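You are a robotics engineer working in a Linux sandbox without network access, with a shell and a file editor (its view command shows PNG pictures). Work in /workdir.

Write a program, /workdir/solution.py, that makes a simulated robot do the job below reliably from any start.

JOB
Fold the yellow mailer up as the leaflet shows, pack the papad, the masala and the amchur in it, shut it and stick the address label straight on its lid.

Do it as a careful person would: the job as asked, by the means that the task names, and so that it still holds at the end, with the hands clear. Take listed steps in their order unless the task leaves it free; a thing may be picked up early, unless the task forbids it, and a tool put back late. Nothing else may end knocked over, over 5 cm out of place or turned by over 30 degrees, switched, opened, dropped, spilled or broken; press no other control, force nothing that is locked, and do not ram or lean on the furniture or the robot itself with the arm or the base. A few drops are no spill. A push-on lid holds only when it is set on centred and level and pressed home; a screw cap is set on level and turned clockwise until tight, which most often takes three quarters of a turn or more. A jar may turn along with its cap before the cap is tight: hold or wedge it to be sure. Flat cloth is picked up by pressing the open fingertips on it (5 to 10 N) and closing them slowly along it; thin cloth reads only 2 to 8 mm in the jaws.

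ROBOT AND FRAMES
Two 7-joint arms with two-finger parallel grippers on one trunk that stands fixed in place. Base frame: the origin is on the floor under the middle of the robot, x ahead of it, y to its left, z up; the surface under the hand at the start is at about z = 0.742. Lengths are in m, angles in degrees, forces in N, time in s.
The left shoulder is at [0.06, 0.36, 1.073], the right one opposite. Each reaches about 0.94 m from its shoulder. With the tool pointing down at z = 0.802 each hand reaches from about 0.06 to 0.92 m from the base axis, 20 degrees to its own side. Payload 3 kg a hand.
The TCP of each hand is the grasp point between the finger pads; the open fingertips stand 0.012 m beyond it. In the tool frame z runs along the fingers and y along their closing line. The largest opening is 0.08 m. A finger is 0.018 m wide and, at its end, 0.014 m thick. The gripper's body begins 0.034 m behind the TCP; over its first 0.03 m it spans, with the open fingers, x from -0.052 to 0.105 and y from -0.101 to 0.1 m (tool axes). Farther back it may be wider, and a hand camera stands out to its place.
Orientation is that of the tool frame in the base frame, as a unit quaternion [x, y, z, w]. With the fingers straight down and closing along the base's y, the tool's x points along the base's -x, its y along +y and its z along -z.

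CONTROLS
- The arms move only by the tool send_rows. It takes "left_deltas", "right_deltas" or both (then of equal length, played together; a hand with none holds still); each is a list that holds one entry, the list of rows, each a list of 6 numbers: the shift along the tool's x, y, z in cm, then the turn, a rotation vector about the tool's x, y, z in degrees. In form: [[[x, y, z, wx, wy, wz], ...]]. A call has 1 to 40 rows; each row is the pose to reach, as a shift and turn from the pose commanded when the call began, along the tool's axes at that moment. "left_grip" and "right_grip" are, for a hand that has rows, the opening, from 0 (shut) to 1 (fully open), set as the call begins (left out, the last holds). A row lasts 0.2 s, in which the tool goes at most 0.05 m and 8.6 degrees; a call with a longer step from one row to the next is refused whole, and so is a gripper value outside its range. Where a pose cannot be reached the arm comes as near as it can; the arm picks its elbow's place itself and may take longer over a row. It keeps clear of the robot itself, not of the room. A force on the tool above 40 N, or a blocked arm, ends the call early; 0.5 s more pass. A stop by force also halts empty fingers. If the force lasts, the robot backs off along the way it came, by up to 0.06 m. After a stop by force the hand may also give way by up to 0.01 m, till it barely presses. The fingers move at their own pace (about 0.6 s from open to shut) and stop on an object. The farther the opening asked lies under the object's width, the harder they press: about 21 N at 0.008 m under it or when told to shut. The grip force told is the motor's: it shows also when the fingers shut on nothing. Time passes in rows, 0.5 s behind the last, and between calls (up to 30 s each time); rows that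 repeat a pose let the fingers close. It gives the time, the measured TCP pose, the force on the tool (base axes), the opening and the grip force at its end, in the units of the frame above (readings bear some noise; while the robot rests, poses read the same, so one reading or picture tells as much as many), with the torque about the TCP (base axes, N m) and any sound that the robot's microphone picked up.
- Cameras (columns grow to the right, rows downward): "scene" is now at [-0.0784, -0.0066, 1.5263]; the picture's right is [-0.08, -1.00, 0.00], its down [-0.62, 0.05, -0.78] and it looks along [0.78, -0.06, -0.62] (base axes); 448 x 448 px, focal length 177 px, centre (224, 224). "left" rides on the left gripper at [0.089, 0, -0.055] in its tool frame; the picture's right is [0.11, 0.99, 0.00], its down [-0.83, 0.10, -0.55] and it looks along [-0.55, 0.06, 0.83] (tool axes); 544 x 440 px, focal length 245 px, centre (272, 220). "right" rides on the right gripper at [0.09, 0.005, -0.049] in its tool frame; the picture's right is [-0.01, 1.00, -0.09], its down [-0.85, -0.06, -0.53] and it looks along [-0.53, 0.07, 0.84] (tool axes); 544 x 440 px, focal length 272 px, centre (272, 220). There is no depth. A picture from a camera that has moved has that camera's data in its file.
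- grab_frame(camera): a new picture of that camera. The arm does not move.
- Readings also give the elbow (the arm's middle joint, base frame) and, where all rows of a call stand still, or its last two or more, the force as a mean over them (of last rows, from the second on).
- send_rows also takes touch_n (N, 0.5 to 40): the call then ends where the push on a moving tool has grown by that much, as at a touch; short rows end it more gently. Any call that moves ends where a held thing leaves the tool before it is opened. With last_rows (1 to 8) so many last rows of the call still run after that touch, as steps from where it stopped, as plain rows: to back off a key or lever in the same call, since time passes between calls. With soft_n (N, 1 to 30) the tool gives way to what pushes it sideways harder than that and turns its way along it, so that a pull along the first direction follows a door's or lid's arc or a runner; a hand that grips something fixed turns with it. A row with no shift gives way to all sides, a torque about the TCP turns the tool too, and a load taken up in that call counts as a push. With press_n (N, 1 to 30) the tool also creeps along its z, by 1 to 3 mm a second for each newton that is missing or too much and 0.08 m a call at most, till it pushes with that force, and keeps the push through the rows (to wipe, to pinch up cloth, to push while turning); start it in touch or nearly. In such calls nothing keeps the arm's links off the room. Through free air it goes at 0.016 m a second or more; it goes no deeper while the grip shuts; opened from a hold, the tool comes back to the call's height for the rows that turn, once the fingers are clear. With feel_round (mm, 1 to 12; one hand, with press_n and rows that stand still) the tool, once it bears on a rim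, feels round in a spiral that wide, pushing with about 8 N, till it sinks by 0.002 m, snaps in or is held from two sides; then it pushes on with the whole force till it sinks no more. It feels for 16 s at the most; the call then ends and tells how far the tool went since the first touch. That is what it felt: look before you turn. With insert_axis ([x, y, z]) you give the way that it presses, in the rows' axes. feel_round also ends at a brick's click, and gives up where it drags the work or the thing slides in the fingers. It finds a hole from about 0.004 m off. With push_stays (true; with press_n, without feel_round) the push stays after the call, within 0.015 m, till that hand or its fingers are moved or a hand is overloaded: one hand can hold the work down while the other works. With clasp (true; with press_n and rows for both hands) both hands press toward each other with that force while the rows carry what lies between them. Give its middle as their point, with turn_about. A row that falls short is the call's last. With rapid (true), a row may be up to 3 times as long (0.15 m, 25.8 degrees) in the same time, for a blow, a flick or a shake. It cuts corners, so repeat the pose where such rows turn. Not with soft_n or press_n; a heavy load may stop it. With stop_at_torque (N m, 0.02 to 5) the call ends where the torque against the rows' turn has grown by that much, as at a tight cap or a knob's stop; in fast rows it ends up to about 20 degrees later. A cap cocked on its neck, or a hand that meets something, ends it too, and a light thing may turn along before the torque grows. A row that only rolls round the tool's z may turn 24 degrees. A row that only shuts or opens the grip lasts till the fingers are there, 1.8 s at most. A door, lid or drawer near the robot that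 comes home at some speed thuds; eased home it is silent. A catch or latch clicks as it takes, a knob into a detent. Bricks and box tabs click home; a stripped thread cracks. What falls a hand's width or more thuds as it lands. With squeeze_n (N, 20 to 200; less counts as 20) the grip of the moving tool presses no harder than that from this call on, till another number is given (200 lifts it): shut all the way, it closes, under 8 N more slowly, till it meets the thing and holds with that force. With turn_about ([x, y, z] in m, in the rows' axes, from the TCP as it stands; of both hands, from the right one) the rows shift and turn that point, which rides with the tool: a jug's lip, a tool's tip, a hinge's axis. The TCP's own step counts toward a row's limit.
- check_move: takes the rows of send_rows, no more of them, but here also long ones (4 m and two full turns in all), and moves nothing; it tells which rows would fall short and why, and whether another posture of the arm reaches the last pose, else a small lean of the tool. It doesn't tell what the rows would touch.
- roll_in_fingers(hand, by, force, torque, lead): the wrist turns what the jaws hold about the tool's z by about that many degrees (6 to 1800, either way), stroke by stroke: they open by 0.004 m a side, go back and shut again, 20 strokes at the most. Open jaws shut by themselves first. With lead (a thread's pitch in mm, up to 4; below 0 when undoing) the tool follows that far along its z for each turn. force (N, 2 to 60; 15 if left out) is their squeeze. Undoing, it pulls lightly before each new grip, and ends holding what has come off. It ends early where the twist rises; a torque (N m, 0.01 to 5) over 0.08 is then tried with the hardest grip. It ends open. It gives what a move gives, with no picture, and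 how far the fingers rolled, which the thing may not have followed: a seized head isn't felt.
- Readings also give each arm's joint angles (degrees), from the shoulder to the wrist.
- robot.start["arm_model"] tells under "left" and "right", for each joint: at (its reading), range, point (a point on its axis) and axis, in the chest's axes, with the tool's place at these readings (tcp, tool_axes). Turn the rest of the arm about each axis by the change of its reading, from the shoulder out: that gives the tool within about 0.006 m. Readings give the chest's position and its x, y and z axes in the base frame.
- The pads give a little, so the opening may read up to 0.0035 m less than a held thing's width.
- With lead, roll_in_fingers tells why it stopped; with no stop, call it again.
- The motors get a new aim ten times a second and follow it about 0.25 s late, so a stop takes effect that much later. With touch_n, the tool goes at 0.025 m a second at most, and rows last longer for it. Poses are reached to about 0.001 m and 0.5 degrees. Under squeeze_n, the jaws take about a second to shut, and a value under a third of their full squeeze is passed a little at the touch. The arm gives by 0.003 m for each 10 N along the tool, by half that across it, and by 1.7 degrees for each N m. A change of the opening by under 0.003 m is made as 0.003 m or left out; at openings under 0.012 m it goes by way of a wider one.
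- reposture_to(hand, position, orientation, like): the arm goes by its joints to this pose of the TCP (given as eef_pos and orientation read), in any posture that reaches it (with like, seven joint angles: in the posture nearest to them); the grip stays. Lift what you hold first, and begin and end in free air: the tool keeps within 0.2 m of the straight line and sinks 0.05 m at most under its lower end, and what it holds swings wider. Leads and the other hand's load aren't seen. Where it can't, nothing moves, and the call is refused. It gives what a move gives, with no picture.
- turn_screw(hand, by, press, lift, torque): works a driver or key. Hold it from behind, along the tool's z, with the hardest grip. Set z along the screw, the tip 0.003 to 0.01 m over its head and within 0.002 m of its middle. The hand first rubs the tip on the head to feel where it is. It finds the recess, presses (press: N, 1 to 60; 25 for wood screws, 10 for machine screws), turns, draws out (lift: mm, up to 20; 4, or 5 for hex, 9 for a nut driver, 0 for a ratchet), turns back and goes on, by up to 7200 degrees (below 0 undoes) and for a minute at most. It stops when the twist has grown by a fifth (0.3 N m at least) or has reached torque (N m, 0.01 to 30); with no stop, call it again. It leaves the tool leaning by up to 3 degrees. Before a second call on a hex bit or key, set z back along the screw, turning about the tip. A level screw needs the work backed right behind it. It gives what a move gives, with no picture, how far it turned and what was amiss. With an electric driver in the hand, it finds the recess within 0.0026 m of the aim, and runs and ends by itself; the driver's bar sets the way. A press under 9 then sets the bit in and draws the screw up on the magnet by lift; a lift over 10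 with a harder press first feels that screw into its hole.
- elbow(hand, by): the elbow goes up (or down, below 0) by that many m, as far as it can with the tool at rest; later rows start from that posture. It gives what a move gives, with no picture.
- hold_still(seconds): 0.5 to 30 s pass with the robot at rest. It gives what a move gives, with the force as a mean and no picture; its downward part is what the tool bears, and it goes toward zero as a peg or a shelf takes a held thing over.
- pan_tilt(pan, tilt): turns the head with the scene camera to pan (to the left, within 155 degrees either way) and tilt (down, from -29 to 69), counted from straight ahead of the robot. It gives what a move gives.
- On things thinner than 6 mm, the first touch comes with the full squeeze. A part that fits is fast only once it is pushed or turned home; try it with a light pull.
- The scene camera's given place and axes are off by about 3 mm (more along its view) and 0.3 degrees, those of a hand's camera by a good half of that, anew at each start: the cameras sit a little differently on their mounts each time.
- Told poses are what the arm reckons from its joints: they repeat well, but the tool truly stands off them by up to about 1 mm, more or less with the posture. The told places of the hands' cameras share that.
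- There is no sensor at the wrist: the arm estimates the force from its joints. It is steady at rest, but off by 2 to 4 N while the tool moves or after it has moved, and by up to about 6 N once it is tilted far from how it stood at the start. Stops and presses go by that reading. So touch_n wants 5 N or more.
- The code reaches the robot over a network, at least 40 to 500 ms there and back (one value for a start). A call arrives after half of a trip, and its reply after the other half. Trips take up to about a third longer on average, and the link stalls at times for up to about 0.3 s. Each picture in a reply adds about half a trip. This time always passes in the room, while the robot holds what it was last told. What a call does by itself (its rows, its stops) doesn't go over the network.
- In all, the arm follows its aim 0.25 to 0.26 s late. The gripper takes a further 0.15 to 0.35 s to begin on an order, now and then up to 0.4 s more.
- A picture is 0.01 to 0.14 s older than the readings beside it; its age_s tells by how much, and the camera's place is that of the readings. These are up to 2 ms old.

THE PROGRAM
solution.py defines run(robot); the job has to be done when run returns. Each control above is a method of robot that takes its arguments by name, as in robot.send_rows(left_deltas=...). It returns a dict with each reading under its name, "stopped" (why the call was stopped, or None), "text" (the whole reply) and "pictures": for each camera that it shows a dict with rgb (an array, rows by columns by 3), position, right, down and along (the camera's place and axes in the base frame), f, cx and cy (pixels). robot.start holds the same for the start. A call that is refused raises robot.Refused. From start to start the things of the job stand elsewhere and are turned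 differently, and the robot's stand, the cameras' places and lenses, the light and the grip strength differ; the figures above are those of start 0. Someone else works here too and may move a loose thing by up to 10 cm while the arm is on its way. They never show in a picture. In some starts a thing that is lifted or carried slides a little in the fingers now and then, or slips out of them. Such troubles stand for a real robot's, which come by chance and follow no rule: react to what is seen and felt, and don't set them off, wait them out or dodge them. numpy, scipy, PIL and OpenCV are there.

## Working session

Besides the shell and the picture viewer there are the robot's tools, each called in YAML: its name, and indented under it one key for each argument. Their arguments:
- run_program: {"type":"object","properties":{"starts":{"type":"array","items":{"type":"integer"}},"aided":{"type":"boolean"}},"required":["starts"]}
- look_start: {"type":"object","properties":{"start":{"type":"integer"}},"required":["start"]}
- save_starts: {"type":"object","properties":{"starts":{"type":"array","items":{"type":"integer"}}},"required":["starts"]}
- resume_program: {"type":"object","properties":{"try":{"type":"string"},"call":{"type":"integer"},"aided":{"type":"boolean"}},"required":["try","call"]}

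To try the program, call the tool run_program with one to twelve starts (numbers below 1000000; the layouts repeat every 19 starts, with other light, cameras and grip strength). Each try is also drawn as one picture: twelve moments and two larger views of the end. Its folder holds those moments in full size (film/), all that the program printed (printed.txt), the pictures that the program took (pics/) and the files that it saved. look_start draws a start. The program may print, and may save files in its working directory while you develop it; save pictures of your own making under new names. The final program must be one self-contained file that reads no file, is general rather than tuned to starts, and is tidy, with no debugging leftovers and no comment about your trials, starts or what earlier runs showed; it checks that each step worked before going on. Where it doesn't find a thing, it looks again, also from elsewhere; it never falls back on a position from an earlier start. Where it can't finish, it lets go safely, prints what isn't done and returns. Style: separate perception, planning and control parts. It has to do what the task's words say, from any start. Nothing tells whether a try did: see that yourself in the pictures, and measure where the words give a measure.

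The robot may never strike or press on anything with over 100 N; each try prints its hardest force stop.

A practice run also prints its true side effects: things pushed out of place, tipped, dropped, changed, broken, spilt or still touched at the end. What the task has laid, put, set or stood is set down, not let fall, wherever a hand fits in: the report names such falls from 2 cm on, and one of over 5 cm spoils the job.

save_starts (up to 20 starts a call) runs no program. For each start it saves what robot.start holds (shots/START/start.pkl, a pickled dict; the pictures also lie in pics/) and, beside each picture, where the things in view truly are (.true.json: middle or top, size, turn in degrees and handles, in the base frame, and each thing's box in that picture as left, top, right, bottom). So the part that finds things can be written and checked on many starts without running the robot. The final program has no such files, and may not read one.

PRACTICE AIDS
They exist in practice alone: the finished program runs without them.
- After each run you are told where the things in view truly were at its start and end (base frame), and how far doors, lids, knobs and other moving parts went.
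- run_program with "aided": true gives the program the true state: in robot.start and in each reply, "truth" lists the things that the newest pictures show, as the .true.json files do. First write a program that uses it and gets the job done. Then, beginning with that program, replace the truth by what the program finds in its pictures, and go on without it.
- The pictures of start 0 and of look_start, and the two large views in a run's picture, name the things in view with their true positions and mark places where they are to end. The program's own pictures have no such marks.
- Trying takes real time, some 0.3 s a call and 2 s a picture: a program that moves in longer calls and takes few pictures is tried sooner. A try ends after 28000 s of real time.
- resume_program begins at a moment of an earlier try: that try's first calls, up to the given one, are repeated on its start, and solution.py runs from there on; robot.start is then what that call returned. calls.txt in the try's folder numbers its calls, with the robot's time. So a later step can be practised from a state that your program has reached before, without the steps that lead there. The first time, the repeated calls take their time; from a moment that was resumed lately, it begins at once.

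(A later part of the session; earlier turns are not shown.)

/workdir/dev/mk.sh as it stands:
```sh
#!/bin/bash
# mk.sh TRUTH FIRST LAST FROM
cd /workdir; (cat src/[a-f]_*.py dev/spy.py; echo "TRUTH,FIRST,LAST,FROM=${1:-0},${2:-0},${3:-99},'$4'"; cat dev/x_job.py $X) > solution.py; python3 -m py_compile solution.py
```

```bash
cd /workdir && cat src/f_job.py
```

```text
TRIES = 3
FORCE_LIMIT = 40                        # at which the robot stops a move, N
STIFFNESS = 3000                        # of an arm along its tool, N/m
ELBOW_OUT = 0.14                        # an elbow that stands outward keeps the wrist off the other arm
USUAL_BLANK = Mailer(0, 0, 0.742, 0, 0.178, 0.107, 0.058)
BLANK_SPREADS = dict(x=0.03, y=0.03, yaw=8, length=0.015, width=0.006, height=0.005)


class Job:
    """The steps of the job. Each begins by looking where things are, and ends by checking what it did."""

    def __init__(self, robot):
        self.robot, self.arms = robot, Arms(robot)
        self.go = self.arms.go
        self.box = self.room = self.label = None
        self.stations = None        # where the mailer is in the two stages of the work: x, y, yaw
        self.carried = None         # the carton that was last taken and not let go
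        self.roll = None            # which way round the hand holds the label
        self.troubled = False       # whether something went wrong in the last step
        self.cartons, self.views, self.surveys = {}, [], itertools.count()

    @property
    def station(self):
        return self.stations[int(stands(self.box))]

    @property
    def tall(self):
        """The parts of the mailer that a hand near the table has to keep clear of."""
        return [self.box, standing_lid(self.box)] if stands(self.box) else []

    # ---- Small moves

    def nudge(self, hand, u=0., v=0., z=0., **options):
        self.go(hand, nudged(self.box, self.arms.aim[hand], u, v, z), **options)

    def jaws(self, hand, opening, **options):
        self.go(hand, self.arms.aim[hand], opening, hold=1, **options)

    def press(self, hand, pose, opening=JAWS, force=18, over=0.08):
        self.go(hand, [raised(pose, over), raised(pose, 0.004)], opening)
        self.go(hand, raised(pose, -force / STIFFNESS), step=0.0015)

    def bear(self, hand, force, play=0.004):
        """Goes down till the hand presses with about this force, but not if it sinks by more than `play`."""
        lowest = self.arms.pose(hand)[2] - play
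        for _ in range(7):
            missing = force - self.arms.force(hand)[2]
            if missing < 0.2 * force:
                return
            if self.arms.pose(hand)[2] < lowest:
                break
            self.nudge(hand, z=-max(0.0025, missing / STIFFNESS), step=0.002)
        raise Failed('found nothing to hold down')

    def hold_floor(self, u, over=0.08):
        self.press('left', floor_hold(self.box, 'left', u), force=20, over=over)
        self.nudge('left', v=-0.003)
        self.bear('left', 26)

    def hold_wall(self, hand, u, **stance):
        pose = wall_hold(self.box, hand, u, **stance)
        self.go(hand, [raised(pose, 0.03), raised(pose, 0.005)], JAWS)
        self.bear(hand, 6, 0.01)
        self.nudge(hand, v=0.0025, step=0.002)
        self.bear(hand, 20)

    def leave_wall(self, hand):
        self.go(hand, [raised(self.arms.aim[hand], 0.03), standby_pose(self.box, hand)])

    def feel_edge(self, hand, pose_at):
        """Moves a finger along pose_at(distance) till a panel's edge holds it back. Returns that distance."""
        way, done = unit(pose_at(0.01)[:3] - pose_at(0)[:3]), -0.007
        for distance in (0.0025, 0.005, 0.0075):
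            self.go(hand, [pose_at(part) for part in np.arange(distance, done + 1e-4, -0.0025)[::-1]])
            done, reached = distance, (self.arms.pose(hand) - pose_at(0))[:3] @ way
            if distance - reached > 0.0015:
                return reached - 0.0003
        raise Failed('felt no edge')

    def feel_table(self, hand, pose, opening=None):
        """Sets the fingertips on the table. Returns how much higher than reckoned it is; beyond its edge, hardly any."""
        self.go(hand, [raised(pose, z) for z in (0.04, 0.004, 0.001, -0.0015, -0.0038)], opening)
        z = self.arms.pose(hand)[2] - pose[2] + 0.0002
        if z < -0.0029:
            z = 0
            self.go(hand, raised(pose, z))
        return z

    # ---- Looking

    def survey(self):
        """Finds and measures the blank, corrects the cameras by it, and finds everything else on the table."""
        arms, aside = self.arms, 0.04 * next(self.surveys)
        box, fit = find_blank(arms.look('scene'), USUAL_BLANK, BLANK_SPREADS)
        middle = box.to_base((0, 0.05, 0)) if fit > 0.5 else np.array([0.6, 0, box.z])
        above = {hand: np.array([min(middle[0] - 0.03, 0.6) - aside, middle[1] - s * (0.25 + aside), box.z + 0.36, 0, 15, 0])
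                 for hand, s in SIGN.items()}
        arms.move(above, JAWS)
        self.robot.pan_tilt(pan=math.degrees(math.atan2(middle[1], middle[0])), tilt=50)
        wide = [arms.look(camera) for camera in CAMERAS]
        box, fit = max((find_blank(view, USUAL_BLANK, BLANK_SPREADS) for view in wide), key=lambda found: found[1])
        if fit < 0.6:
            raise Failed('the flat mailer is not to be seen')
        box, _ = fit_edges(box, dict(BLANK_SPREADS, z=0.01), wide[:2], blank_edge)
        views, feeler = list(wide), min(HANDS, key=lambda hand: abs(np.linalg.norm(box.origin[:2] - shoulder(hand)) - 0.55))
        self.go('right', shifted(above['right'], (0, -0.1, 0)))
        for hand, s in SIGN.items():
            for pose in measuring_poses(box, hand):
                self.go(hand, pose)
                views.append(arms.look(hand))
            if hand == feeler:
                touch = tip_pose(box.origin + CARD * UP, bearing(hand, box.origin))
                self.go(hand, [raised(touch, 0.04), raised(touch, 0.012)], 0)
                if not self.go(hand, raised(touch, -0.015), step=0.0012, touch_n=7):
                    raise Failed('felt no table')
                box = box.but(z=tip_of(arms.pose(hand))[2] - CARD + 0.0003)
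                self.go(hand, raised(touch, 0.2))
            self.go(hand, shifted(above[hand], (0, -0.1 * s, -0.1)), JAWS)
        self.box, found = fit_edges(box, BLANK_SPREADS, views, blank_edge, mounts=CAMERAS)
        if quality(found) < 0.7:
            for mount in arms.mounts.values():
                mount[:] = 0
            raise Failed('the pictures of the mailer do not agree')
        table = find_table(wide[:2], self.box)
        self.label, fit = find_label(wide[:2], table)
        self.room = Room(table, find_leaflet(wide, table), feeder_under(self.label))
        self.cartons = find_cartons(wide[:2], table, (self.room.leaflet, self.room.feeder))
        if fit < 0.5 or len(self.cartons) < len(CARTONS):
            raise Failed('the label or a carton is not to be seen')

    def track(self, **expected):
        """Looks where the mailer is now; `expected` are hinge angles that should have changed."""
        self.views = [self.arms.look(camera) for camera in CAMERAS]
        box, fit = follow_mailer(self.box.but(**expected), self.views, expected)
        if fit < 0.42:
            raise Failed('the mailer is not where it was')
        self.box = box
        return box

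    def watch(self, ahead=0., **expected):
        """Takes both hands high above the mailer's sides, and looks at it from there, or else from higher up.

        Unless they go `ahead`, their cameras see the standing front wall edge-on.
        """
        poses = {hand: nudged(self.box, self.watch_pose(hand), v=ahead) for hand in HANDS}
        self.arms.move(poses, JAWS)
        with contextlib.suppress(Failed):
            return self.track(**expected)
        self.arms.move({hand: raised(pose, 0.1) for hand, pose in poses.items()})
        self.box = search_place(self.box.but(**expected), [self.arms.look(hand) for hand in HANDS], 0.28, 60)
        return self.track(**expected)

    def watch_pose(self, hand):
        return watch_pose(self.box.but(yaw=self.station[2]), hand)

    def unwind(self, hand):
        """Takes an arm, by its joints, from any posture in free air to where it watches."""
        self.arms.reposture(hand, self.watch_pose(hand), self.arms.usual_joints(hand, self.watch_pose(hand), 0))

    def ready(self, left=ELBOW_OUT, right=ELBOW_OUT):
        """Sets the elbows, and brings both hands down from where they watch."""
        poses = {hand: standby_pose(self.box, hand) for hand in HANDS}
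        for hand, out in zip(HANDS, (left, right)):
            self.arms.settle(hand, poses[hand], out)
        self.arms.move(poses, JAWS)
        return self.track()

    def folded(self, slack=10, **hinges):
        """Whether hinges are seen to rest near these angles. After trouble, they have to be seen clearly."""
        box = self.watch(0.06 * ('front' in hinges), **hinges)
        return all(box.get(name) > angle - slack and panel_quality(box, self.views, name) > 0.6 * self.troubled
                   for name, angle in hinges.items())

    def rolled(self, hand):
        """Whether a side wall has clicked home and is seen to stay up."""
        if self.arms.clicked:
            parts = 'outer', 'rim', 'inner', 'front_ear', 'back_ear'
            self.box = self.box.but(front=89, back=88, **{f'{hand}_{part}': 90 for part in parts})
        self.box = find_side(self.watch(), self.views, hand)
        return self.box.get(hand + '_outer') > 80

    def packed(self, name):
        """Whether a carton is seen in the box, or else was let go in it and is not seen beside it."""
        box = self.watch()
        finds = [find_cartons([view], self.room.table, (), box.origin, 0.12, CARD) for view in self.views[:2]]
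        seen = [found[name] for found in finds if name in found] or [self.cartons[name]]
        return any(box.gap(carton.origin) < -0.02 for carton in seen)

    def shut(self):
        """Whether the lid is seen to stay down."""
        box = self.watch(lid=90)
        down = lid_is_shut(box, self.views)
        self.box = box.but(lid=90, flap=90) if down else find_open_lid(box.but(flap=76), self.views)
        return down

    def labelled(self):
        """Whether the label is seen straight on the lid."""
        box = self.watch()
        label, fit = fit_label(self.views[:2], label_place(box))
        return fit > 0.4 and abs(wrap(label.yaw - box.yaw)) < 6

    def find_carton(self, name, hand):
        """Looks for a carton from above where it last was, then from higher up and all over the table."""
        last, room = self.cartons[name].origin, self.room
        spots = [room.table.to_base((SIGN[hand] * 0.3, v, 0)) for v in (0.1, -0.15)]
        for point, twist, height in [(last, 0, 0.14), (last, -30, 0.25)] + [(spot, 0, 0.36) for spot in [last] + spots]:
            self.go(hand, raised_clear(carton_watch_pose(point, hand, twist, height), room, self.tall), JAWS)
            found = find_cartons([self.arms.look(hand)], room.table, (room.leaflet, room.feeder), point, 1.15 * height)
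            if name in found:
                self.cartons.update(found)
                return found[name]
        raise Failed(f'the {name} is not to be seen')

    # ---- Making room

    def others(self, name):
        return [carton for key, carton in self.cartons.items() if key != name]

    def free_carton(self, name, hand):
        """Finds a carton, and slides it away from whatever leaves no room to grip it."""
        carton = self.find_carton(name, hand)
        plan = plan_clearing(carton, hand, self.room, self.others(name), self.tall)
        if plan is None:
            return carton
        pose, shift = plan
        self.go(hand, [raised(pose, 0.1), raised(pose, 0.004)], 0.008)
        self.bear(hand, 10, 0.01)
        self.go(hand, shifted(self.arms.aim[hand], shift), step=0.01)
        self.nudge(hand, z=0.06)
        self.cartons[name] = carton.but(x=carton.x + shift[0], y=carton.y + shift[1])
        return self.find_carton(name, hand)

    def take(self, name, hand):
        """Grips a carton across its width, and returns the hand's pose."""
        self.put_back()
        carton, views = self.free_carton(name, hand), []
        for height in (0.09, 0.03):
            self.go(hand, raised(grip_pose(carton, hand), height))
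            views.append(self.arms.look(hand))
        carton, fit = fit_carton(views, carton)
        if fit < 0.5 or fit_carton(views[-1:], carton)[1] < 0.35:
            raise Failed(f'the {name} is no longer there')
        pose = grip_pose(carton, hand)
        self.go(hand, raised(pose, 0.018), grip_opening(carton, self.others(name)), hold=1)
        if self.go(hand, pose, touch_n=12):
            raise Failed(f'met something beside the {name}')
        self.jaws(hand, 0, squeeze_n=20)
        if abs(self.arms.opening(hand) - carton.width) > 0.007:
            raise Failed(f'missed the {name}')
        self.arms.carrier, self.carried = hand, name
        self.cartons[name] = carton.but(width=self.arms.opening(hand) + 0.001)
        return pose

    def let_go(self, hand, opening):
        self.arms.carrier = self.carried = None
        self.jaws(hand, opening, squeeze_n=200)

    def set_down(self, place):
        hand, name = self.arms.carrier, self.carried
        self.go(hand, [raised(grip_pose(place, hand), z) for z in (0.035, 0.008, 0.001)])
        self.let_go(hand, place.width + 0.02)
        self.cartons[name] = self.cartons[name].but(x=place.x, y=place.y, yaw=place.yaw)
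        self.nudge(hand, z=0.13)

    def put_back(self):
        """If a carton is still in the hand after a failure, sets it down where it was taken."""
        if self.arms.carrier and self.carried:
            self.set_down(self.cartons[self.carried])

    def note_slip(self):
        """A carton that has slipped out of the fingers is to be looked for under them."""
        if self.carried and not self.arms.carrier:
            self.cartons[self.carried] = placed(self.cartons[self.carried], self.arms.pose(self.arms.moved[0])[[0, 1, 3]])
            self.carried = None

    def park(self, name, hand, place):
        self.go(OTHER[hand], aside_pose(self.box, OTHER[hand]))
        self.go(hand, raised(self.take(name, hand), 0.035))
        self.set_down(place)

    def make_room(self):
        """Chooses where the mailer is to be folded, and puts aside the cartons that lie in the way."""
        _, self.stations, moves = plan_layout(self.box, self.room, self.cartons)
        for move in moves:
            self.attempt(f'put the {move[0]} aside', partial(self.park, *move))

    def slide(self, ways_at):
        """Presses on the mailer with both hands and takes it along their ways, which ways_at(height) gives.

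        Returns the index of the poses that they reached.
        """
        for hand, way in ways_at(0.13).items():
            self.arms.settle(hand, way[0], ELBOW_OUT)
        for height, step in ((0.13, 0.04), (0.008, 0.04), (0.0015, 0.0015)):
            self.arms.move({hand: way[0] for hand, way in ways_at(height).items()}, 0.008, step)
        ways = ways_at(0.0015)
        with contextlib.suppress(Failed):
            self.arms.move({hand: way[1:] for hand, way in ways.items()}, step=0.02, swing=6, eased=False)
< truncated lines 301-382 >
...f.go(hand, [ear_pose(box, hand, wall, angle) for angle in (*np.linspace(-5, 61, 10), *range(70, 141, 10))])
        self.arms.wait(8)
        self.go(hand, [ear_pose(box, hand, wall, angle) for angle in range(126, 65, -12)])
        self.go(hand, [nudged(box, self.arms.aim[hand], u=s * 0.07, z=0.01), beside])

    def fold_ear(self, hand, wall):
        box = self.ready(left=0. if hand == 'left' else ELBOW_OUT)
        if hand == 'left':
            self.press('right', panel_hold(box, 'right'), 0.064, 25, 0.07)
            self.swing_ear(hand, wall)
            self.nudge('right', z=0.1)
        elif wall == 'back':
            pose = crease_hold(box, 'left')
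            way = [nudged(box, pose, v=-0.012, z=0.085), nudged(box, pose, v=-0.008, z=0.012)]
            self.go('left', way)
            self.press('left', pose, force=25, over=0.004)
            self.swing_ear(hand, wall)
            self.go('left', way[::-1] + [standby_pose(box, 'left')])
        else:
            self.hold_wall('left', 0.03)
            self.swing_ear(hand, wall)
            self.leave_wall('left')
        self.go(hand, standby_pose(box, hand))

    def roll_side(self, hand):
        """Raises a side wall and rolls it over the ears, till its tab clicks into the floor."""
        s, holder = SIGN[hand], OTHER[hand]
        self.hold_wall(holder, self.ready(left=0. if hand == 'left' else ELBOW_OUT).length / 2 - 0.028)
        box, self.arms.clicked = self.track(), False
        hinge = box.length / 2
        if box.get(hand + '_rim') + box.get(hand + '_inner') > 82:
            strokes = [righting_way(box, hand), side_strokes(box, hand, hinge)[-1]]
        else:
            z = self.feel_table(hand, side_pose(box, hand, hinge, bite=-0.007), side_opening(box))
            with contextlib.suppress(Failed):       # once it has been lifted, the edge stands off the table
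                hinge -= self.feel_edge(hand, lambda bite: raised(side_pose(box, hand, hinge, bite=bite), z))
            strokes = side_strokes(box, hand, hinge)
            strokes[0] = [raised(pose, z) for pose in strokes[0]]
        for stroke in strokes:
            self.go(hand, stroke, side_opening(box))
        self.go(hand, at(box, (s * (hinge - 0.0115), SIDE_V, box.height - 0.032)), 0.028, step=0.002, hold=2)
        if box.get(holder + '_outer') < 45:
            self.nudge(holder, v=0.005, step=0.002)
        else:
            self.leave_wall(holder)
        self.lock(hand, s * (hinge - RIM / 2))
        if not self.arms.clicked:
            self.go(hand, sum(side_strokes(box, hand, hinge)[2:], [])[::-1], side_opening(box))
            raise Failed(f'the {hand} wall does not click home')
        u = box.to_local(self.arms.pose(hand)[:3])[0] - s * 0.005
        self.go(hand, lock_pose(box, hand, u, 0.006), 0.036)
        self.go(hand, lock_pose(box, hand, u, 0.075))
        self.leave_wall(holder)
        self.go(hand, standby_pose(box, hand), JAWS)

    def push(self, hand, pose, opening=None, **options):
        """Presses toward a pose as far as the force limit allows, unless the tab has clicked. Returns the force."""
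        with contextlib.suppress(Failed):
            if not self.arms.clicked:
                self.go(hand, pose, opening, **options)
            return np.linalg.norm(self.arms.force(hand))
        return FORCE_LIMIT

    def lock(self, hand, u):
        """Pinches the double wall, then presses its rim down with the palm while the fingers loosely guide it.

        Friction lets the tab go only a little way each time, so both are repeated till it clicks.
        """
        box, arms, depth = self.box, self.arms, 0.0065
        for opening in (0.0132, 0.0136, 0.013, 0.014, 0.0132, 0.0146, 0.0128, 0.0138, 0.0134, 0.015):
            self.push(hand, lock_pose(box, hand, u, 0.013), 0, step=0.002, hold=6)
            u, pinched = box.to_local(arms.pose(hand)[:3])[0], arms.opening(hand)
            if arms.clicked or pinched < 0.0055:
                return
            self.push(hand, lock_pose(box, hand, u, 0.013), max(opening, pinched + 0.0035), hold=4)
            for lean in (10, 12, 10, 12, 13, 14):
                self.push(hand, lock_pose(box, hand, u, 0.005, lean), step=0.003, swing=2)
                if pinched >= 0.0115:
                    break
                force = self.push(hand, lock_pose(box, hand, u, -depth, lean), step=0.0015, hold=3)
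                depth = min(depth + np.clip((31 - force) / STIFFNESS, -0.002, 0.002), 0.014)
                if arms.squeeze(hand) > 12:
                    break
            self.push(hand, arms.aim[hand], arms.opening(hand) + 0.005, hold=1)
            self.push(hand, lock_pose(box, hand, u, 0.013), step=0.004, swing=3)

    # ---- Packing and shutting

    def pack(self, name):
        hand, index = packing_hand(self.box, self.cartons[name]), list(CARTONS).index(name)
        s, box = SIGN[hand], self.ready()
        self.go(OTHER[hand], nudged(box, standby_pose(box, OTHER[hand]), u=-s * 0.06))
        self.go(hand, [raised(pose, 0.08) for pose in way_round(box, self.room, hand, grip_pose(self.cartons[name], hand))[:0:-1]])
        way = way_round(box, self.room, hand, self.take(name, hand))
        self.go(hand, way + [packing_pose(box, GRIP_BACK, s * 0.18, box.height + 0.035, -0.05)])
        box = self.track()
        places = plan_packing(box, [self.cartons[key].width for key in CARTONS], index)
        u = places[0][0]
        self.go(hand, [packing_pose(box, GRIP_BACK, *place)
                       for place in ((u, box.height + 0.035, -0.02), (u, box.height + 0.012), places[0])])
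        if places[1:]:
            self.go(hand, [packing_pose(box, GRIP_BACK, *place) for place in places[1:]], step=0.008)
        self.let_go(hand, self.cartons[name].width + 0.005)
        u = places[-1][0]
        self.cartons[name] = self.cartons[name].but(**dict(zip('xy', box.to_base((u, 0, 0)))))
        self.go(hand, [packing_pose(box, GRIP_BACK, *place) for place in ((u, box.height + 0.02), (u, box.height + 0.05, -0.02))])
        self.go(hand, standby_pose(box, hand), JAWS)

    def fold_wing(self, hand):
        s, holder = SIGN[hand], OTHER[hand]
        if hand == 'right':
            self.ready(left=0.2)
            self.hold_wall(holder, 0.035, back=18)
        else:                                   # turned away from the wing that is already folded in
            self.ready(0., 0.)
            self.hold_wall(holder, 0.035, back=16, aside=10, twist=-15)
        box = self.track()
        first = wing_pose(box, hand, 0, 0.012)
        self.go(hand, [nudged(box, first, u=s * 0.035), first], JAWS)
        self.go(hand, [wing_pose(box, hand, angle) for angle in (*range(0, 40, 8), *range(40, 131, 10), 138, 143, 147, 151, 155)])
        self.arms.wait(9)
        self.go(hand, [wing_pose(box, hand, angle) for angle in range(126, 65, -12)])
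        self.nudge(hand, u=s * 0.05)
        self.leave_wall(holder)
        self.go(hand, standby_pose(box, hand))

    def fold_flap(self):
        self.hold_wall('left', self.ready(left=0.2).length / 2 - 0.017, back=14, twist=26)
        box = self.track()
        first = flap_pose(box, 2, 0, 0.03)
        self.go('right', [nudged(box, first, u=0.14), first, flap_pose(box, 2, 0, 0.005)], 0)
        self.go('right', flap_pose(box, 2, 0, -0.003), step=0.002)
        self.go('right', flap_way(box, (2, 0, -0.003), (15, 4, -0.004), (12, 25, -0.004), (5, 50, -0.004),
                                  (12, 78, -0.002), (28, 133, 0)))
        self.arms.wait(9)
        self.go('right', flap_way(box, (28, 133, 0), (20, 80, 0), (18, 60, 0.015)))
        self.nudge('right', z=0.03)
        self.leave_wall('left')

    def tuck(self):
        box = self.ready()
        (first, *bending), (pinch, *lowering) = knee_ways(box, 0.056, 0.04)
        self.go('right', [nudged(box, first, u=u, z=z) for u, z in ((0.2, 0.03), (0, 0.03), (0, 0.003))], 0.056)
        self.go('right', bending)
        self.go('right', pinch, 0.04, step=0.002, hold=2)
        self.go('right', lowering)
        self.go('right', tuck_way(box, 0.04), step=0.003, swing=3)
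        self.nudge('right', v=-0.002, z=0.06)
        self.jaws('right', 0)
        shut = at(box, (0, 0.02 - box.width / 2, box.height + 0.002), 90)
        self.go('right', [raised(shut, 0.006), shut], step=0.004)
        self.arms.wait(4)
        self.nudge('right', z=0.08)

    # ---- Labelling

    def turn_box(self):
        change = plan_turning(self.arms.models['right'], self.box, self.room)
        if change:
            self.slide(partial(turning_poses, self.box, change))
            self.box = self.box.but(yaw=self.box.yaw + 0.8 * change)
            self.watch()

    def take_label(self):
        """Peels the label off its feeder by the end that stands out."""
        box, arms, views = self.ready(), self.arms, []
        for twist in (-35, 35):
            self.go('right', carton_watch_pose(self.label.origin, 'right', twist, 0.12))
            views.append(arms.look('right'))
        label, fit = fit_label(views, self.label, (8, 5, 3, 2, 1.3, 1))
        if fit < 0.6:
            self.label = max(find_label(views, self.room.table), (self.label, 0.6), key=lambda found: found[1])[0]
            raise Failed('the label is not where it was')
        cost, self.roll, (high, before, grip, lifted), taking = plan_label(arms.models['right'], label, box, self.room)
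        if math.isinf(cost):
            raise Failed('the label is out of reach')
        self.nudge('right', z=0.06)
        upright = arms.aim['right'], arms.joints('right')
        arms.reposture('right', high, taking)
        self.go('right', [before, grip], 0.028)
        with contextlib.suppress(Failed):       # the jolt as the label comes away may count as an overload
            self.go('right', [raised(grip, z) for z in (0, 0.002, 0.006)], 0, hold=2)
        self.go('right', lifted, 0, step=0.015)
        arms.carrier = 'right'
        arms.reposture('right', *upright)
        if fit_label([arms.look('right')], label)[1] > 0.7:
            arms.carrier = None
            raise Failed('the label stayed on its feeder')
        self.go('right', self.watch_pose('right'))

    def lay_label(self):
        """Lays the label's far end on the lid, and holds it there with the left hand while the right lets go."""
        box, arms = self.box, self.arms
        high, low, *way = label_lay_way(box, self.roll)
        arms.reposture('right', high, plan_laying(arms.models['right'], box, self.room, self.roll)[1])
        self.go('left', [at(box, (-0.2, 0, 0.14), -110), nudged(box, dab_pose(box, 0.05, 0.05, 18), u=-0.1)], 0)
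        self.go('right', low)
        if np.linalg.norm(self.track().origin - box.origin) > 0.006:
            raise Failed('the mailer has moved')
        held, fit = find_held_label(self.views[0].within(*label_frame(box, low)), LABEL_GRIP)
        correction = label_correction(box, low, held) * (fit > 0.6 and abs(held.yaw) > 4)
        self.go('right', way + correction)
        self.go('left', [dab_pose(box, 0.03, 0.03, 20), dab_pose(box, 0.022, 0.008, 20)])
        self.go('left', dab_pose(box, 0.022, 0, 20), step=0.002)
        arms.carrier = None
        for pose, step, hold in zip(label_leave_way(box, self.roll), (0.003, 0.0015, 0.003, 0.03), (3, 0, 0, 0)):
            with contextlib.suppress(Failed):
                self.go('right', pose + correction, 0.006, step=step, hold=hold)

    def press_label(self):
        box = self.box
        self.unwind('right')
        for v in np.linspace(0.028, -0.028, 5):
            self.go('left', [raised(self.arms.aim['left'], 0.012), dab_pose(box, v, 0.012), dab_pose(box, v, 0.003)], 0.012)
            self.go('left', dab_pose(box, v, -0.003), step=0.002)
        self.go('left', [dab_pose(box, 0, 0.05), at(box, (-0.2, 0, 0.14), -140)])

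    # ---- The whole job

    def withdraw(self):
        """Lifts the hands off the work, first the one that moved last while the other still holds it down."""
        level = (self.box or USUAL_BLANK).z + 0.27
        for hands, most in ((self.arms.moved, 0.07), (HANDS, 0.12)):
            poses = {hand: self.arms.aim[hand] for hand in hands}
            with contextlib.suppress(Failed):
                self.arms.move({hand: raised(pose, np.clip(level - pose[2], 0, most)) for hand, pose in poses.items()}, step=0.015)
        if self.stations is None:
            return
        for hand in sorted(HANDS, key=lambda hand: SIGN[hand] * (self.watch_pose(hand) - self.arms.aim[hand])[1]):
            try:
                self.go(hand, self.watch_pose(hand), JAWS)
            except Failed:
                with contextlib.suppress(Failed):
                    self.unwind(hand)

    def attempt(self, title, step, worked=None):
        """Does a step till `worked` says that it has. Steps without such a check fail by themselves."""
        for _ in range(TRIES):
            try:
                self.troubled = False
                step()
                if worked is None:
                    return
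            except Failed as error:
                self.troubled = True
                print(f'While trying to {title}: {error}')
                self.note_slip()
                self.withdraw()
            with contextlib.suppress(Failed):
                if worked is not None and worked():
                    return
        raise GaveUp(title)

    def steps(self):
        """The steps in the leaflet's order: what each does, the action, and its check."""
        yield 'find the things', self.survey
        yield 'make room', self.make_room
        yield 'slide the mailer into reach', self.drag
        yield 'fold up the front wall', self.fold_front, partial(self.folded, front=82)
        yield 'fold up the back wall', self.fold_back, partial(self.folded, back=82, lid=4)
        yield 'slide the mailer to where its sides are free', self.drag
        for hand, wall in itertools.product(HANDS[::-1], ('back', 'front')):
            yield (f'fold in the {hand} {wall} ear', partial(self.fold_ear, hand, wall),
                   partial(self.folded, 14, **{f'{hand}_{wall}_ear': 81}))
        for hand in HANDS:
            yield f'roll the {hand} wall over', partial(self.roll_side, hand), partial(self.rolled, hand)
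        for name in CARTONS:
            yield f'pack the {name}', partial(self.pack, name), partial(self.packed, name)
        for hand in HANDS[::-1]:
            yield f'fold in the {hand} wing', partial(self.fold_wing, hand), partial(self.folded, **{hand + '_wing': 91})
        yield 'fold the flap', self.fold_flap, partial(self.folded, 16, flap=76, lid=9)
        yield 'shut the lid', self.tuck, self.shut
        yield 'turn the box for labelling', self.turn_box
        yield 'take the label', self.take_label, lambda: self.arms.carrier
        yield 'lay the label on the lid', self.lay_label
        yield 'press the label on straight', self.press_label, self.labelled
```

```bash
cd /workdir && sed -n 298,385p src/f_job.py && cat src/g_run.py && dev/mk.sh 0 0 99 && tail -5 solution.py
```

```text
        ways = ways_at(0.0015)
        with contextlib.suppress(Failed):
            self.arms.move({hand: way[1:] for hand, way in ways.items()}, step=0.02, swing=6, eased=False)
        reached = sum(np.linalg.norm((way - self.arms.aim[hand])[:, :2], axis=1) for hand, way in ways.items()).argmin()
        self.arms.move({hand: raised(self.arms.aim[hand], 0.09) for hand in HANDS})
        return reached

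    def drag(self):
        """Slides the mailer to its station with both hands."""
        for _ in range(7):
            box, station = self.watch(), self.station
            slack = 1.5 if stands(box) else 1
            if np.linalg.norm(box.origin[:2] - station[:2]) < 0.01 * slack and abs(wrap(box.yaw - station[2])) < 3.5 * slack:
                return
            way = np.vstack([(box.x, box.y, box.yaw), plan_drag(box, station, self.room, self.cartons)])
            way = way[np.abs(way[:, 2] - box.yaw) < 70][:41]
            x, y, yaw = way[self.slide(partial(drag_poses, box, way))]
            self.box = box.but(x=x, y=y, yaw=wrap(box.yaw + 0.85 * (yaw - box.yaw)))
            self.robot.pan_tilt(pan=math.degrees(math.atan2(y, x)), tilt=50)
        raise Failed('the mailer does not slide into place')

    # ---- Folding

    def pry(self, hand, pose_at, radius, bite, top):
        """Lifts a flat panel by friction on its edge, so far that it stays a little off the table."""
        z = self.feel_table(hand, pose_at(0, radius + 0.007))
        radius -= self.feel_edge(hand, lambda distance: pose_at(0, radius - distance, z))
        scale = 0.055 / radius
        self.go(hand, [pose_at(angle, radius - bite, z)
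                       for angle in (2 * scale, 6 * scale, *np.arange(12 * scale, top, 7 * scale), top)])
        self.go(hand, [pose_at(angle, radius - bite * angle / top, z) for angle in (top - 8, top - 16, top - 24)]
                + [pose_at(top - 24, radius + 0.02, z)])

    def fold_front(self):
        box = self.ready(right=0.2)
        self.go('right', at(box, (0.1, -0.2, 0.1), 90), JAWS)
        if box.get('front') < 6:
            self.hold_floor(-0.035)
            self.pry('right', *front_pry(box), bite=0.0038, top=35)
            self.nudge('left', z=0.018)
            box = self.track(front=12)
            if box.get('front') < 3:
                raise Failed('the front wall did not lift')
        self.hold_floor(0.012 - box.length / 2, 0.01 if box.get('front') < 20 else 0.08)
        self.go('right', nudged(box, front_pose(box, 5), v=-0.008), step=0.01)
        self.go('right', [front_pose(box, angle) for angle in range(5, 91, 5)])
        self.box = box.but(front=86)
        box = self.track()
        self.go('right', [front_pose(box, angle) for angle in range(95, 146, 5)])
        self.arms.wait(11)
        self.go('right', [front_pose(box, angle) for angle in range(140, 49, -10)])
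        self.nudge('right', 0.06, 0, 0.09)
        self.nudge('left', v=0.01, z=0.085)

    def fold_back(self):
        """First so far that the lid's weight cannot tip the mailer; then, held from the side, all the way."""
        box = self.ready()
        self.go('left', at(box, (-0.2, 0.15, 0.1), -71), 0)
        if box.get('back') < 36:
            self.press('right', floor_hold(box, 'right', box.length / 2 - 0.035))
            box = self.track(back=4)        # unless it is held down, a half creased blank rocks onto its lid
            if box.get('back') < 4:
                self.pry('left', *back_pry(box), bite=0.003, top=38)
            way = [back_pose(box, angle) for angle in range(2, 87, 4) if angle > box.get('back') - 8]
            self.go('left', [nudged(box, way[0], v=0.02, z=0.035), nudged(box, way[0], v=0.008)] + way)
            self.arms.wait(9)
            self.go('left', [back_pose(box, angle) for angle in range(80, 31, -8)])
            self.go('right', [raised(self.arms.aim['right'], 0.02), at(box, (0.19, -0.005, 0.03)), at(box, (0.19, 0, 0.08), 90)])
            box = self.track(back=42)
            if box.get('back') < 22:
                raise Failed('the back wall did not rise')
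        self.press('right', panel_hold(box, 'right', 90, 10), 0.068, 16)
        self.go('left', [back_pose(box, angle) for angle in range(30, 151, 4)])
        self.arms.wait(11)
        self.go('left', [back_pose(box, angle) for angle in range(146, 57, -8)])
        self.nudge('left', -0.1, 0.01)
        self.nudge('right', z=0.09)
        self.go('left', raised(standby_pose(box, 'left'), 0.04))

    def swing_ear(self, hand, wall):
        box, s = self.box, SIGN[hand]
        first = ear_pose(box, hand, wall, -12)
        beside = nudged(box, first, u=s * 0.045, z=0.025)
        self.go(hand, [beside, first], JAWS)
        self.go(hand, [ear_pose(box, hand, wall, angle) for angle in (*np.linspace(-5, 61, 10), *range(70, 141, 10))])
        self.arms.wait(8)
        self.go(hand, [ear_pose(box, hand, wall, angle) for angle in range(126, 65, -12)])
        self.go(hand, [nudged(box, self.arms.aim[hand], u=s * 0.07, z=0.01), beside])


def run(robot):
    job = Job(robot)
    steps = list(job.steps())
    try:
        while steps:
            job.attempt(*steps[0])
            del steps[0]
        print('The mailer is folded, packed, shut and labelled.')
    except GaveUp:
        with contextlib.suppress(Failed):
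            job.put_back()
        job.withdraw()
        print('Not done:', '; '.join(title for title, *_ in steps))
        for i,a in list(enumerate(job.steps()))[FIRST:LAST]:
            job.save(i); log(f'== {i} @{robot.n} t={job.arms.reply["time"]:.0f}',getattr(a[1],'func',a[1]).__name__); job.attempt(*a)
        job.save(i+1); log(f'== {i+1} @{robot.n} t={job.arms.reply["time"]:.0f} END')
    except (Failed,GaveUp) as e: log('FAILED',e)
    except Exception: log(traceback.format_exc())
```

```bash
cd /workdir && cat src/e_arms.py
```

```text
# ======================================================================================
# Control
# ======================================================================================

class Failed(Exception):
    """A step did not work."""


class GaveUp(Exception):
    """A step did not work however often it was tried."""


def gentle_shares(distance, angle, step, swing):
    """Shares of a straight move, one for each row, that start and end gently."""
    distance = max(distance, 1e-6)
    longest = min(step, swing * distance / max(angle, 1e-6))
    if distance <= min(0.012, longest) * (1 + 1e-6):
        return [1.]
    for count in range(2, 9999):
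        row = np.arange(count)
        sizes = np.minimum(0.006 + 0.011 * np.minimum(row + 0.6, count - 1 - row), longest)
        if sizes.sum() >= distance * (1 - 1e-6):
            break
    return np.cumsum(sizes) / sizes.sum()


class Arms:
    """Moves the hands through poses of the base frame, and reads the robot's senses."""

    def __init__(self, robot):
        self.robot = robot
        self.reply = robot.hold_still(seconds=0.5)
        self.aim = dict.fromkeys(HANDS, np.zeros(6))
        self.aim = {hand: self.pose(hand) for hand in HANDS}
        self.mounts = {camera: np.zeros(6) for camera in CAMERAS}
        self.models = {hand: ArmModel(robot.start['arm_model'][hand], self.reply['chest position']) for hand in HANDS}
        self.carrier = None         # the hand that carries something
        self.clicked = False        # whether a click has been heard since this was cleared
        self.moved = HANDS          # the hands that moved last

    def pose(self, hand):
        axes = Rotation.from_quat(self.reply[hand + '_orientation']).as_matrix()
        return pose_of(self.reply[hand + '_eef_pos'], axes, self.aim[hand][3])

    def joints(self, hand):
        return np.array(self.reply[hand + '_joint angles'])

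    def force(self, hand):
        return np.array(self.reply[hand + '_force'])

    def opening(self, hand):
        return self.reply[hand + '_gripper_width']

    def squeeze(self, hand):
        return self.reply[hand + '_finger_force']

    def look(self, camera):
        picture = self.robot.grab_frame(camera=camera)['pictures'][camera]
        balls = [hand_balls(self.pose(hand), self.opening(hand)) for hand in HANDS]
        balls += [self.models[hand].balls(self.joints(hand)) for hand in HANDS]
        return View(camera, picture, self.mounts[camera], np.vstack(balls))

    def wait(self, seconds):
        self.reply = self.robot.hold_still(seconds=seconds)

    def rows(self, hand, poses):
        start, axes = self.aim[hand][:3], tool_axes(self.aim[hand])
        return [np.r_[(pose[:3] - start) @ axes * 100,
                      Rotation.from_matrix(axes.T @ tool_axes(pose)).as_rotvec(degrees=True)].tolist() for pose in poses]

    def path(self, ways, step, swing, eased=True):
        """The poses of the hands in `ways`, row by row."""
        path = [np.array([self.aim[hand] for hand in ways])]
        ways = [[within_reach(hand, pose) for pose in np.atleast_2d(way)] for hand, way in ways.items()]
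        for index in range(max(map(len, ways))):
            start = path[-1]
            change = np.array([way[min(index, len(way) - 1)] for way in ways]) - start
            angle = (np.abs(change[:, 3]) + np.linalg.norm(change[:, 4:], axis=1)).max()
            shares = gentle_shares(np.linalg.norm(change[:, :3], axis=1).max(), angle, step, swing) if eased else [1.]
            path += [start + share * change for share in shares]
        return path[1:]

    def move(self, ways, opening=None, step=0.04, swing=8., hold=0, eased=True, **options):
        """Takes each hand in `ways` through its poses. Returns whether a touch that was asked for ended the move."""
        path = self.path(ways, step, swing, eased)
        path, restarts, self.moved = np.array(path + path[-1:] * hold), 0, list(ways)
        while len(path):
            turned = np.abs(path[:40] - [self.aim[hand] for hand in ways])[..., 3:].sum(-1).max(-1)
            count = np.cumprod(turned < 150).sum()
            order = dict(options)
            for index, hand in enumerate(ways):
                order[hand + '_deltas'] = [self.rows(hand, path[:count, index])]
                if opening is not None and hand != self.carrier:
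                    order[hand + '_grip'] = float(np.clip(opening / JAWS, 0, 1))
            try:
                self.reply = self.robot.send_rows(**order)
            except self.robot.Refused as refusal:
                raise Failed(refusal) from None
            self.aim.update(zip(ways, path[count - 1]))
            stopped, self.clicked = self.reply['stopped'], self.clicked or 'click' in self.reply.get('heard', '')
            short = [int(re.search(r'\d+', text).group()) for key, text in self.reply.items() if 'out of reach' in key]
            if not (stopped or short):
                path = path[count:]
                continue
            self.aim.update({hand: self.pose(hand) for hand in ways})
            if stopped and len(ways) == 1:
                self.press_again(OTHER[self.moved[0]], stopped)
            restarts += 1
            if not stopped:
                done = min(short) + restarts // 2
            elif 'held thing' in stopped and self.carrier:
                self.carrier = None
                raise Failed(stopped)
            elif 'held thing' in stopped:       # a panel has slid out from between the pads
                apart = np.abs(path[:count] - [self.aim[hand] for hand in ways]) @ np.repeat((1, 0.001), 3)
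                done = apart.sum(1).argmin()
            elif 'touch_n' in options:
                return True
            else:
                raise Failed(stopped)
            if restarts > 8:
                raise Failed(stopped or 'an arm does not reach')
            path = np.array(self.path(dict(zip(ways, path[done:].swapaxes(0, 1))), step, swing))
        return False

    def press_again(self, hand, stopped):
        """A stop also relaxes the hand that only held the work down. Unless it was the cause, it takes up its push again."""
        pressing, self.aim[hand] = self.aim[hand], self.pose(hand)
        if hand + ' hand' not in stopped and self.aim[hand][2] - pressing[2] > 0.002:
            self.go(hand, pressing, step=0.002)
            self.moved = [OTHER[hand]]

    def go(self, hand, way, opening=None, **options):
        return self.move({hand: way}, opening, **options)

    def reposture(self, hand, pose, joints, splits=2):
        """Takes an arm by its joints to a pose and posture; where the robot finds no way, in several parts."""
        if joints is None:
            raise Failed('an arm does not reach')
        try:
            self.reply = self.robot.reposture_to(hand=hand, position=pose[:3].tolist(), like=joints.tolist(),
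                                                 orientation=Rotation.from_matrix(tool_axes(pose)).as_quat().tolist())
            self.aim[hand] = pose.copy()
        except self.robot.Refused as refusal:
            if not splits:
                raise Failed(refusal) from None
            model, mean = self.models[hand], (self.joints(hand) + joints) / 2
            half = pose_of(raised((self.aim[hand] + pose) / 2, 0.04)[:3], model.place(mean)[2], pose[3])
            self.reposture(hand, half, model.reach(half, mean), splits - 1)
            self.reposture(hand, pose, joints, splits - 1)

    def usual_joints(self, hand, pose, out):
        """The joint angles for a pose with the wrist unwound and the elbow so far outward, or None."""
        near = np.array([20 - 400 * out, 25, 400 * out, 125, 0, 50, SIGN[hand] * (bearing(hand, pose) - pose[3])])
        return self.models[hand].reach(pose, near, -SIGN[hand] * out)

    def settle(self, hand, goal, out):
        """Takes, in free air, the posture from which the arm arrives at a pose with its elbow so far outward."""
        wanted = self.usual_joints(hand, goal, out)
        for pose in np.linspace(goal, self.aim[hand], 10):
            wanted = None if wanted is None else self.models[hand].reach(pose, wanted)
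        if wanted is not None and np.abs(wanted - self.joints(hand)).max() > 6:
            with contextlib.suppress(Failed):
                self.reposture(hand, self.aim[hand], wanted, 0)
```

run_program:
  starts: [57,58,70,73,74,75,76,77,78,79]
  aided: true

```text
start 57: the program ran to its end; ended at 1040 s after 578 calls; force stops 0; side effects: none; picture: runs/082_start57/film.png
truly, at the start (base frame, m): yellow mailer middle [0.52, -0.26, 0.744], turned -100.0 degrees; papad middle [0.598, 0.066, 0.751], turned 90.0 degrees; yellow mailer inside top [0.524, -0.261, 0.745], turned -100.0 degrees; masala middle [0.573, 0.168, 0.752], turned -62.0 degrees; amchur middle [0.802, -0.16, 0.753], turned -111.0 degrees; address label middle [0.692, -0.547, 0.818], turned -119.0 degrees; yellow mailer right front ear middle [0.418, -0.358, 0.744], turned to -0.0 degrees (shut 90.0, open 0.0); yellow mailer right wall top middle [0.491, -0.418, 0.744], turned to -0.0 degrees (shut 90.0, open 0.0); yellow mailer right outer wall middle [0.497, -0.384, 0.744], turned to -0.0 degrees (shut 90.0, open 0.0); yellow mailer right inner wall middle [0.485, -0.452, 0.744], turned to -0.0 degrees (shut 90.0, open 0.0); yellow mailer front wall middle [0.438, -0.245, 0.744], turned to -0.0 degrees (shut 90.0, open 0.0); yellow mailer right back ear middle [0.58, -0.387, 0.744], turned to 0.0 degrees (shut 90.0, open 0.0); yellow mailer left inner wall middle [0.555, -0.069, 0.744], turned to -0.0 degrees (shut 90.0, open 0.0); yellow mailer left front ear middle [0.46, -0.133, 0.744], turned to -0.0 degrees (shut 90.0, open 0.0); yellow mailer back wall middle [0.603, -0.275, 0.744], turned to -0.0 degrees (shut 90.0, open 0.0); yellow mailer left wall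 top middle [0.549, -0.102, 0.744], turned to -0.0 degrees (shut 90.0, open 0.0)
truly, at the end (base frame, m): address label middle [0.594, -0.134, 0.806], turned -82.0 degrees; yellow mailer right wall top middle [0.605, -0.204, 0.807], turned to 81.9 degrees (shut 90.0, open 0.0); yellow mailer left wall top middle [0.579, -0.023, 0.807], turned to 85.4 degrees (shut 90.0, open 0.0); yellow mailer right lid wing middle [0.604, -0.195, 0.781], turned to 92.2 degrees (shut 90.0, open 0.0); yellow mailer right outer wall middle [0.605, -0.207, 0.776], turned to 89.6 degrees (shut 90.0, open 0.0); yellow mailer right inner wall middle [0.604, -0.2, 0.777], turned to 97.4 degrees (shut 90.0, open 0.0); yellow mailer left lid wing middle [0.581, -0.032, 0.781], turned to 91.7 degrees (shut 90.0, open 0.0); yellow mailer left outer wall middle [0.579, -0.02, 0.776], turned to 89.6 degrees (shut 90.0, open 0.0); yellow mailer left inner wall middle [0.58, -0.027, 0.777], turned to 93.9 degrees (shut 90.0, open 0.0); yellow mailer lid middle [0.592, -0.113, 0.804], turned to 91.5 degrees (shut 90.0, open 0.0); yellow mailer front wall middle [0.539, -0.121, 0.775], turned to 89.4 degrees (shut 90.0, open 0.0); yellow mailer tuck flap middle [0.542, -0.12, 0.774], turned to 88.1 degrees (shut 90.0, open 0.0); yellow mailer back wall middle [0.643, -0.106, 0.776], turned to 91.1 degrees (shut 90.0, open 0.0); label feeder middle [0.732, -0.569, 0.78], turned -119.0 degrees; mailer leaflet middle [0.981, -0.343, 0.875], turned -99.0 degrees
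truly, parts that move: yellow mailer right front ear turns from 90 (shut) to 0 (open) degrees: -0 at the start, -13.2 to 140.8 on the way, 89.5 at the end; yellow mailer right wall top turns from 90 (shut) to 0 (open) degrees: -0 at the start, -0.2 to 82 on the way, 81.9 at the end; yellow mailer right outer wall turns from 90 (shut) to 0 (open) degrees: -0 at the start, -1.4 to 90.5 on the way, 89.6 at the end; yellow mailer right inner wall turns from 90 (shut) to 0 (open) degrees: -0 at the start, -0 to 127.6 on the way, 97.4 at the end; yellow mailer front wall turns from 90 (shut) to 0 (open) degrees: -0 at the start, -0 to 141.3 on the way, 89.4 at the end; yellow mailer right back ear turns from 90 (shut) to 0 (open) degrees: 0 at the start, -6.5 to 136.8 on the way, 89.5 at the end; yellow mailer left inner wall turns from 90 (shut) to 0 (open) degrees: -0 at the start, -0 to 124.1 on the way, 93.9 at the end; yellow mailer left front ear turns from 90 (shut) to 0 (open) degrees: -0 at the start, -13.2 to 139.1 on the way, 89.5 at the end

start 58: the program ran to its end; ended at 1154 s after 556 calls; force stops 0; side effects: none; picture: runs/082_start58/film.png
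truly, at the start (base frame, m): yellow mailer middle [0.55, -0.05, 0.743], turned -104.0 degrees; papad middle [0.538, 0.202, 0.75], turned 65.0 degrees; yellow mailer inside top [0.555, -0.051, 0.744], turned -104.0 degrees; masala middle [0.59, 0.313, 0.751], turned -50.0 degrees; amchur middle [0.7, 0.273, 0.751], turned 118.0 degrees; address label middle [0.724, -0.361, 0.817], turned -104.0 degrees; yellow mailer right back ear middle [0.606, -0.176, 0.743], turned to 0.0 degrees (shut 90.0, open 0.0); yellow mailer right lid wing middle [0.692, -0.189, 0.743], turned to 0.0 degrees (shut 90.0, open 0.0); yellow mailer right outer wall middle [0.521, -0.166, 0.743], turned to -0.0 degrees (shut 90.0, open 0.0); yellow mailer back wall middle [0.634, -0.071, 0.743], turned to -0.0 degrees (shut 90.0, open 0.0); yellow mailer right wall top middle [0.512, -0.2, 0.743], turned to -0.0 degrees (shut 90.0, open 0.0); yellow mailer right inner wall middle [0.504, -0.233, 0.743], turned to -0.0 degrees (shut 90.0, open 0.0); yellow mailer lid middle [0.716, -0.092, 0.743], turned to -0.0 degrees (shut 90.0, open 0.0); yellow mailer right front ear middle [0.442, -0.135, 0.743], turned to -0.0 degrees (shut 90.0, open 0.0); yellow mailer tuck flap middle [0.794, -0.112, 0.743], turned to -0.0 degrees (shut 90.0, open 0.0); yellow mailer front wall middle [0.467, -0.029, 0.743], turned to 0.0 degrees (shut 90.0, open 0.0)
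truly, at the end (base frame, m): address label middle [0.547, -0.001, 0.806], turned -74.0 degrees; yellow mailer right wall top middle [0.564, -0.062, 0.806], turned to 93.5 degrees (shut 90.0, open 0.0); yellow mailer left wall top middle [0.518, 0.101, 0.806], turned to 86.2 degrees (shut 90.0, open 0.0); yellow mailer right lid wing middle [0.563, -0.053, 0.78], turned to 93.0 degrees (shut 90.0, open 0.0); yellow mailer right outer wall middle [0.565, -0.065, 0.775], turned to 89.6 degrees (shut 90.0, open 0.0); yellow mailer left lid wing middle [0.522, 0.092, 0.78], turned to 93.5 degrees (shut 90.0, open 0.0); yellow mailer left outer wall middle [0.517, 0.104, 0.775], turned to 89.6 degrees (shut 90.0, open 0.0); yellow mailer right inner wall middle [0.563, -0.059, 0.775], turned to 85.8 degrees (shut 90.0, open 0.0); yellow mailer left inner wall middle [0.519, 0.097, 0.776], turned to 93.2 degrees (shut 90.0, open 0.0); yellow mailer lid middle [0.542, 0.02, 0.804], turned to 91.5 degrees (shut 90.0, open 0.0); yellow mailer front wall middle [0.488, 0.005, 0.774], turned to 89.4 degrees (shut 90.0, open 0.0); yellow mailer tuck flap middle [0.491, 0.005, 0.773], turned to 88.1 degrees (shut 90.0, open 0.0); yellow mailer back wall middle [0.593, 0.034, 0.775], turned to 91.0 degrees (shut 90.0, open 0.0); label feeder middle [0.768, -0.372, 0.779], turned -104.0 degrees
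truly, parts that move: yellow mailer right back ear turns from 90 (shut) to 0 (open) degrees: 0 at the start, -6.3 to 135.9 on the way, 89.5 at the end; yellow mailer right lid wing turns from 90 (shut) to 0 (open) degrees: 0 at the start, 0 to 157.1 on the way, 93 at the end; yellow mailer right outer wall turns from 90 (shut) to 0 (open) degrees: -0 at the start, -1.3 to 90.4 on the way, 89.6 at the end; yellow mailer back wall turns from 90 (shut) to 0 (open) degrees: -0 at the start, -0 to 91.2 on the way, 91 at the end; yellow mailer right wall top turns from 90 (shut) to 0 (open) degrees: -0 at the start, -0.2 to 97.9 on the way, 93.5 at the end; yellow mailer right inner wall turns from 90 (shut) to 0 (open) degrees: -0 at the start, -0 to 109.5 on the way, 85.8 at the end; yellow mailer lid turns from 90 (shut) to 0 (open) degrees: -0 at the start, -0 to 91.5 on the way, 91.5 at the end; yellow mailer right front ear turns from 90 (shut) to 0 (open) degrees: -0 at the start, -12.5 to 138.9 on the way, 89.5 at the end

start 70: the program ran to its end; ended at 1055 s after 576 calls; force stops 0; side effects: none; picture: runs/082_start70/film.png
truly, at the start (base frame, m): yellow mailer middle [0.721, -0.013, 0.733], turned 64.0 degrees; papad middle [0.802, 0.337, 0.741], turned 59.0 degrees; yellow mailer inside top [0.717, -0.012, 0.735], turned 64.0 degrees; masala middle [0.71, 0.343, 0.742], turned -147.0 degrees; amchur middle [0.718, 0.251, 0.742], turned -22.0 degrees; address label middle [0.636, -0.282, 0.807], turned -111.0 degrees; yellow mailer left back ear middle [0.605, -0.074, 0.733], turned to 0.0 degrees (shut 90.0, open 0.0); yellow mailer left lid wing middle [0.537, -0.03, 0.733], turned to 0.0 degrees (shut 90.0, open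 0.0); yellow mailer left inner wall middle [0.646, -0.17, 0.733], turned to 0.0 degrees (shut 90.0, open 0.0); yellow mailer left wall top middle [0.659, -0.143, 0.733], turned to -0.0 degrees (shut 90.0, open 0.0); yellow mailer left outer wall middle [0.672, -0.116, 0.733], turned to -0.0 degrees (shut 90.0, open 0.0); label feeder middle [0.678, -0.298, 0.769], turned -111.0 degrees; yellow mailer back wall middle [0.649, 0.021, 0.733], turned to -0.0 degrees (shut 90.0, open 0.0); yellow mailer lid middle [0.578, 0.055, 0.733], turned to -0.0 degrees (shut 90.0, open 0.0); yellow mailer left front ear middle [0.746, -0.142, 0.733], turned to -0.0 degrees (shut 90.0, open 0.0); yellow mailer tuck flap middle [0.511, 0.087, 0.733], turned to -0.0 degrees (shut 90.0, open 0.0)
truly, at the end (base frame, m): yellow mailer middle [0.713, 0.101, 0.733], turned -74.0 degrees; papad middle [0.727, 0.06, 0.744], turned 16.0 degrees; yellow mailer inside top [0.717, 0.102, 0.735], turned -74.0 degrees; masala middle [0.702, 0.143, 0.745], turned -165.0 degrees; amchur middle [0.715, 0.102, 0.745], turned 16.0 degrees; address label middle [0.636, -0.282, 0.807], turned -111.0 degrees; yellow mailer left lid wing middle [0.724, 0.182, 0.839], turned to 88.9 degrees (shut 90.0, open 0.0); yellow mailer tuck flap middle [0.747, 0.111, 0.906], turned to 45.9 degrees (shut 90.0, open 0.0); yellow mailer right lid wing middle [0.766, 0.038, 0.839], turned to 89.1 degrees (shut 90.0, open 0.0); yellow mailer left wall top middle [0.691, 0.18, 0.789], turned to 78.6 degrees (shut 90.0, open 0.0); yellow mailer right wall top middle [0.736, 0.022, 0.788], turned to 92.9 degrees (shut 90.0, open 0.0); yellow mailer lid middle [0.764, 0.116, 0.839], turned to 1.0 degrees (shut 90.0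, open 0.0); yellow mailer left outer wall middle [0.69, 0.184, 0.761], turned to 89.6 degrees (shut 90.0, open 0.0); yellow mailer left inner wall middle [0.692, 0.177, 0.763], turned to 100.5 degrees (shut 90.0, open 0.0); yellow mailer right outer wall middle [0.737, 0.019, 0.761], turned to 89.5 degrees (shut 90.0, open 0.0); yellow mailer right inner wall middle [0.735, 0.025, 0.761], turned to 86.4 degrees (shut 90.0, open 0.0)
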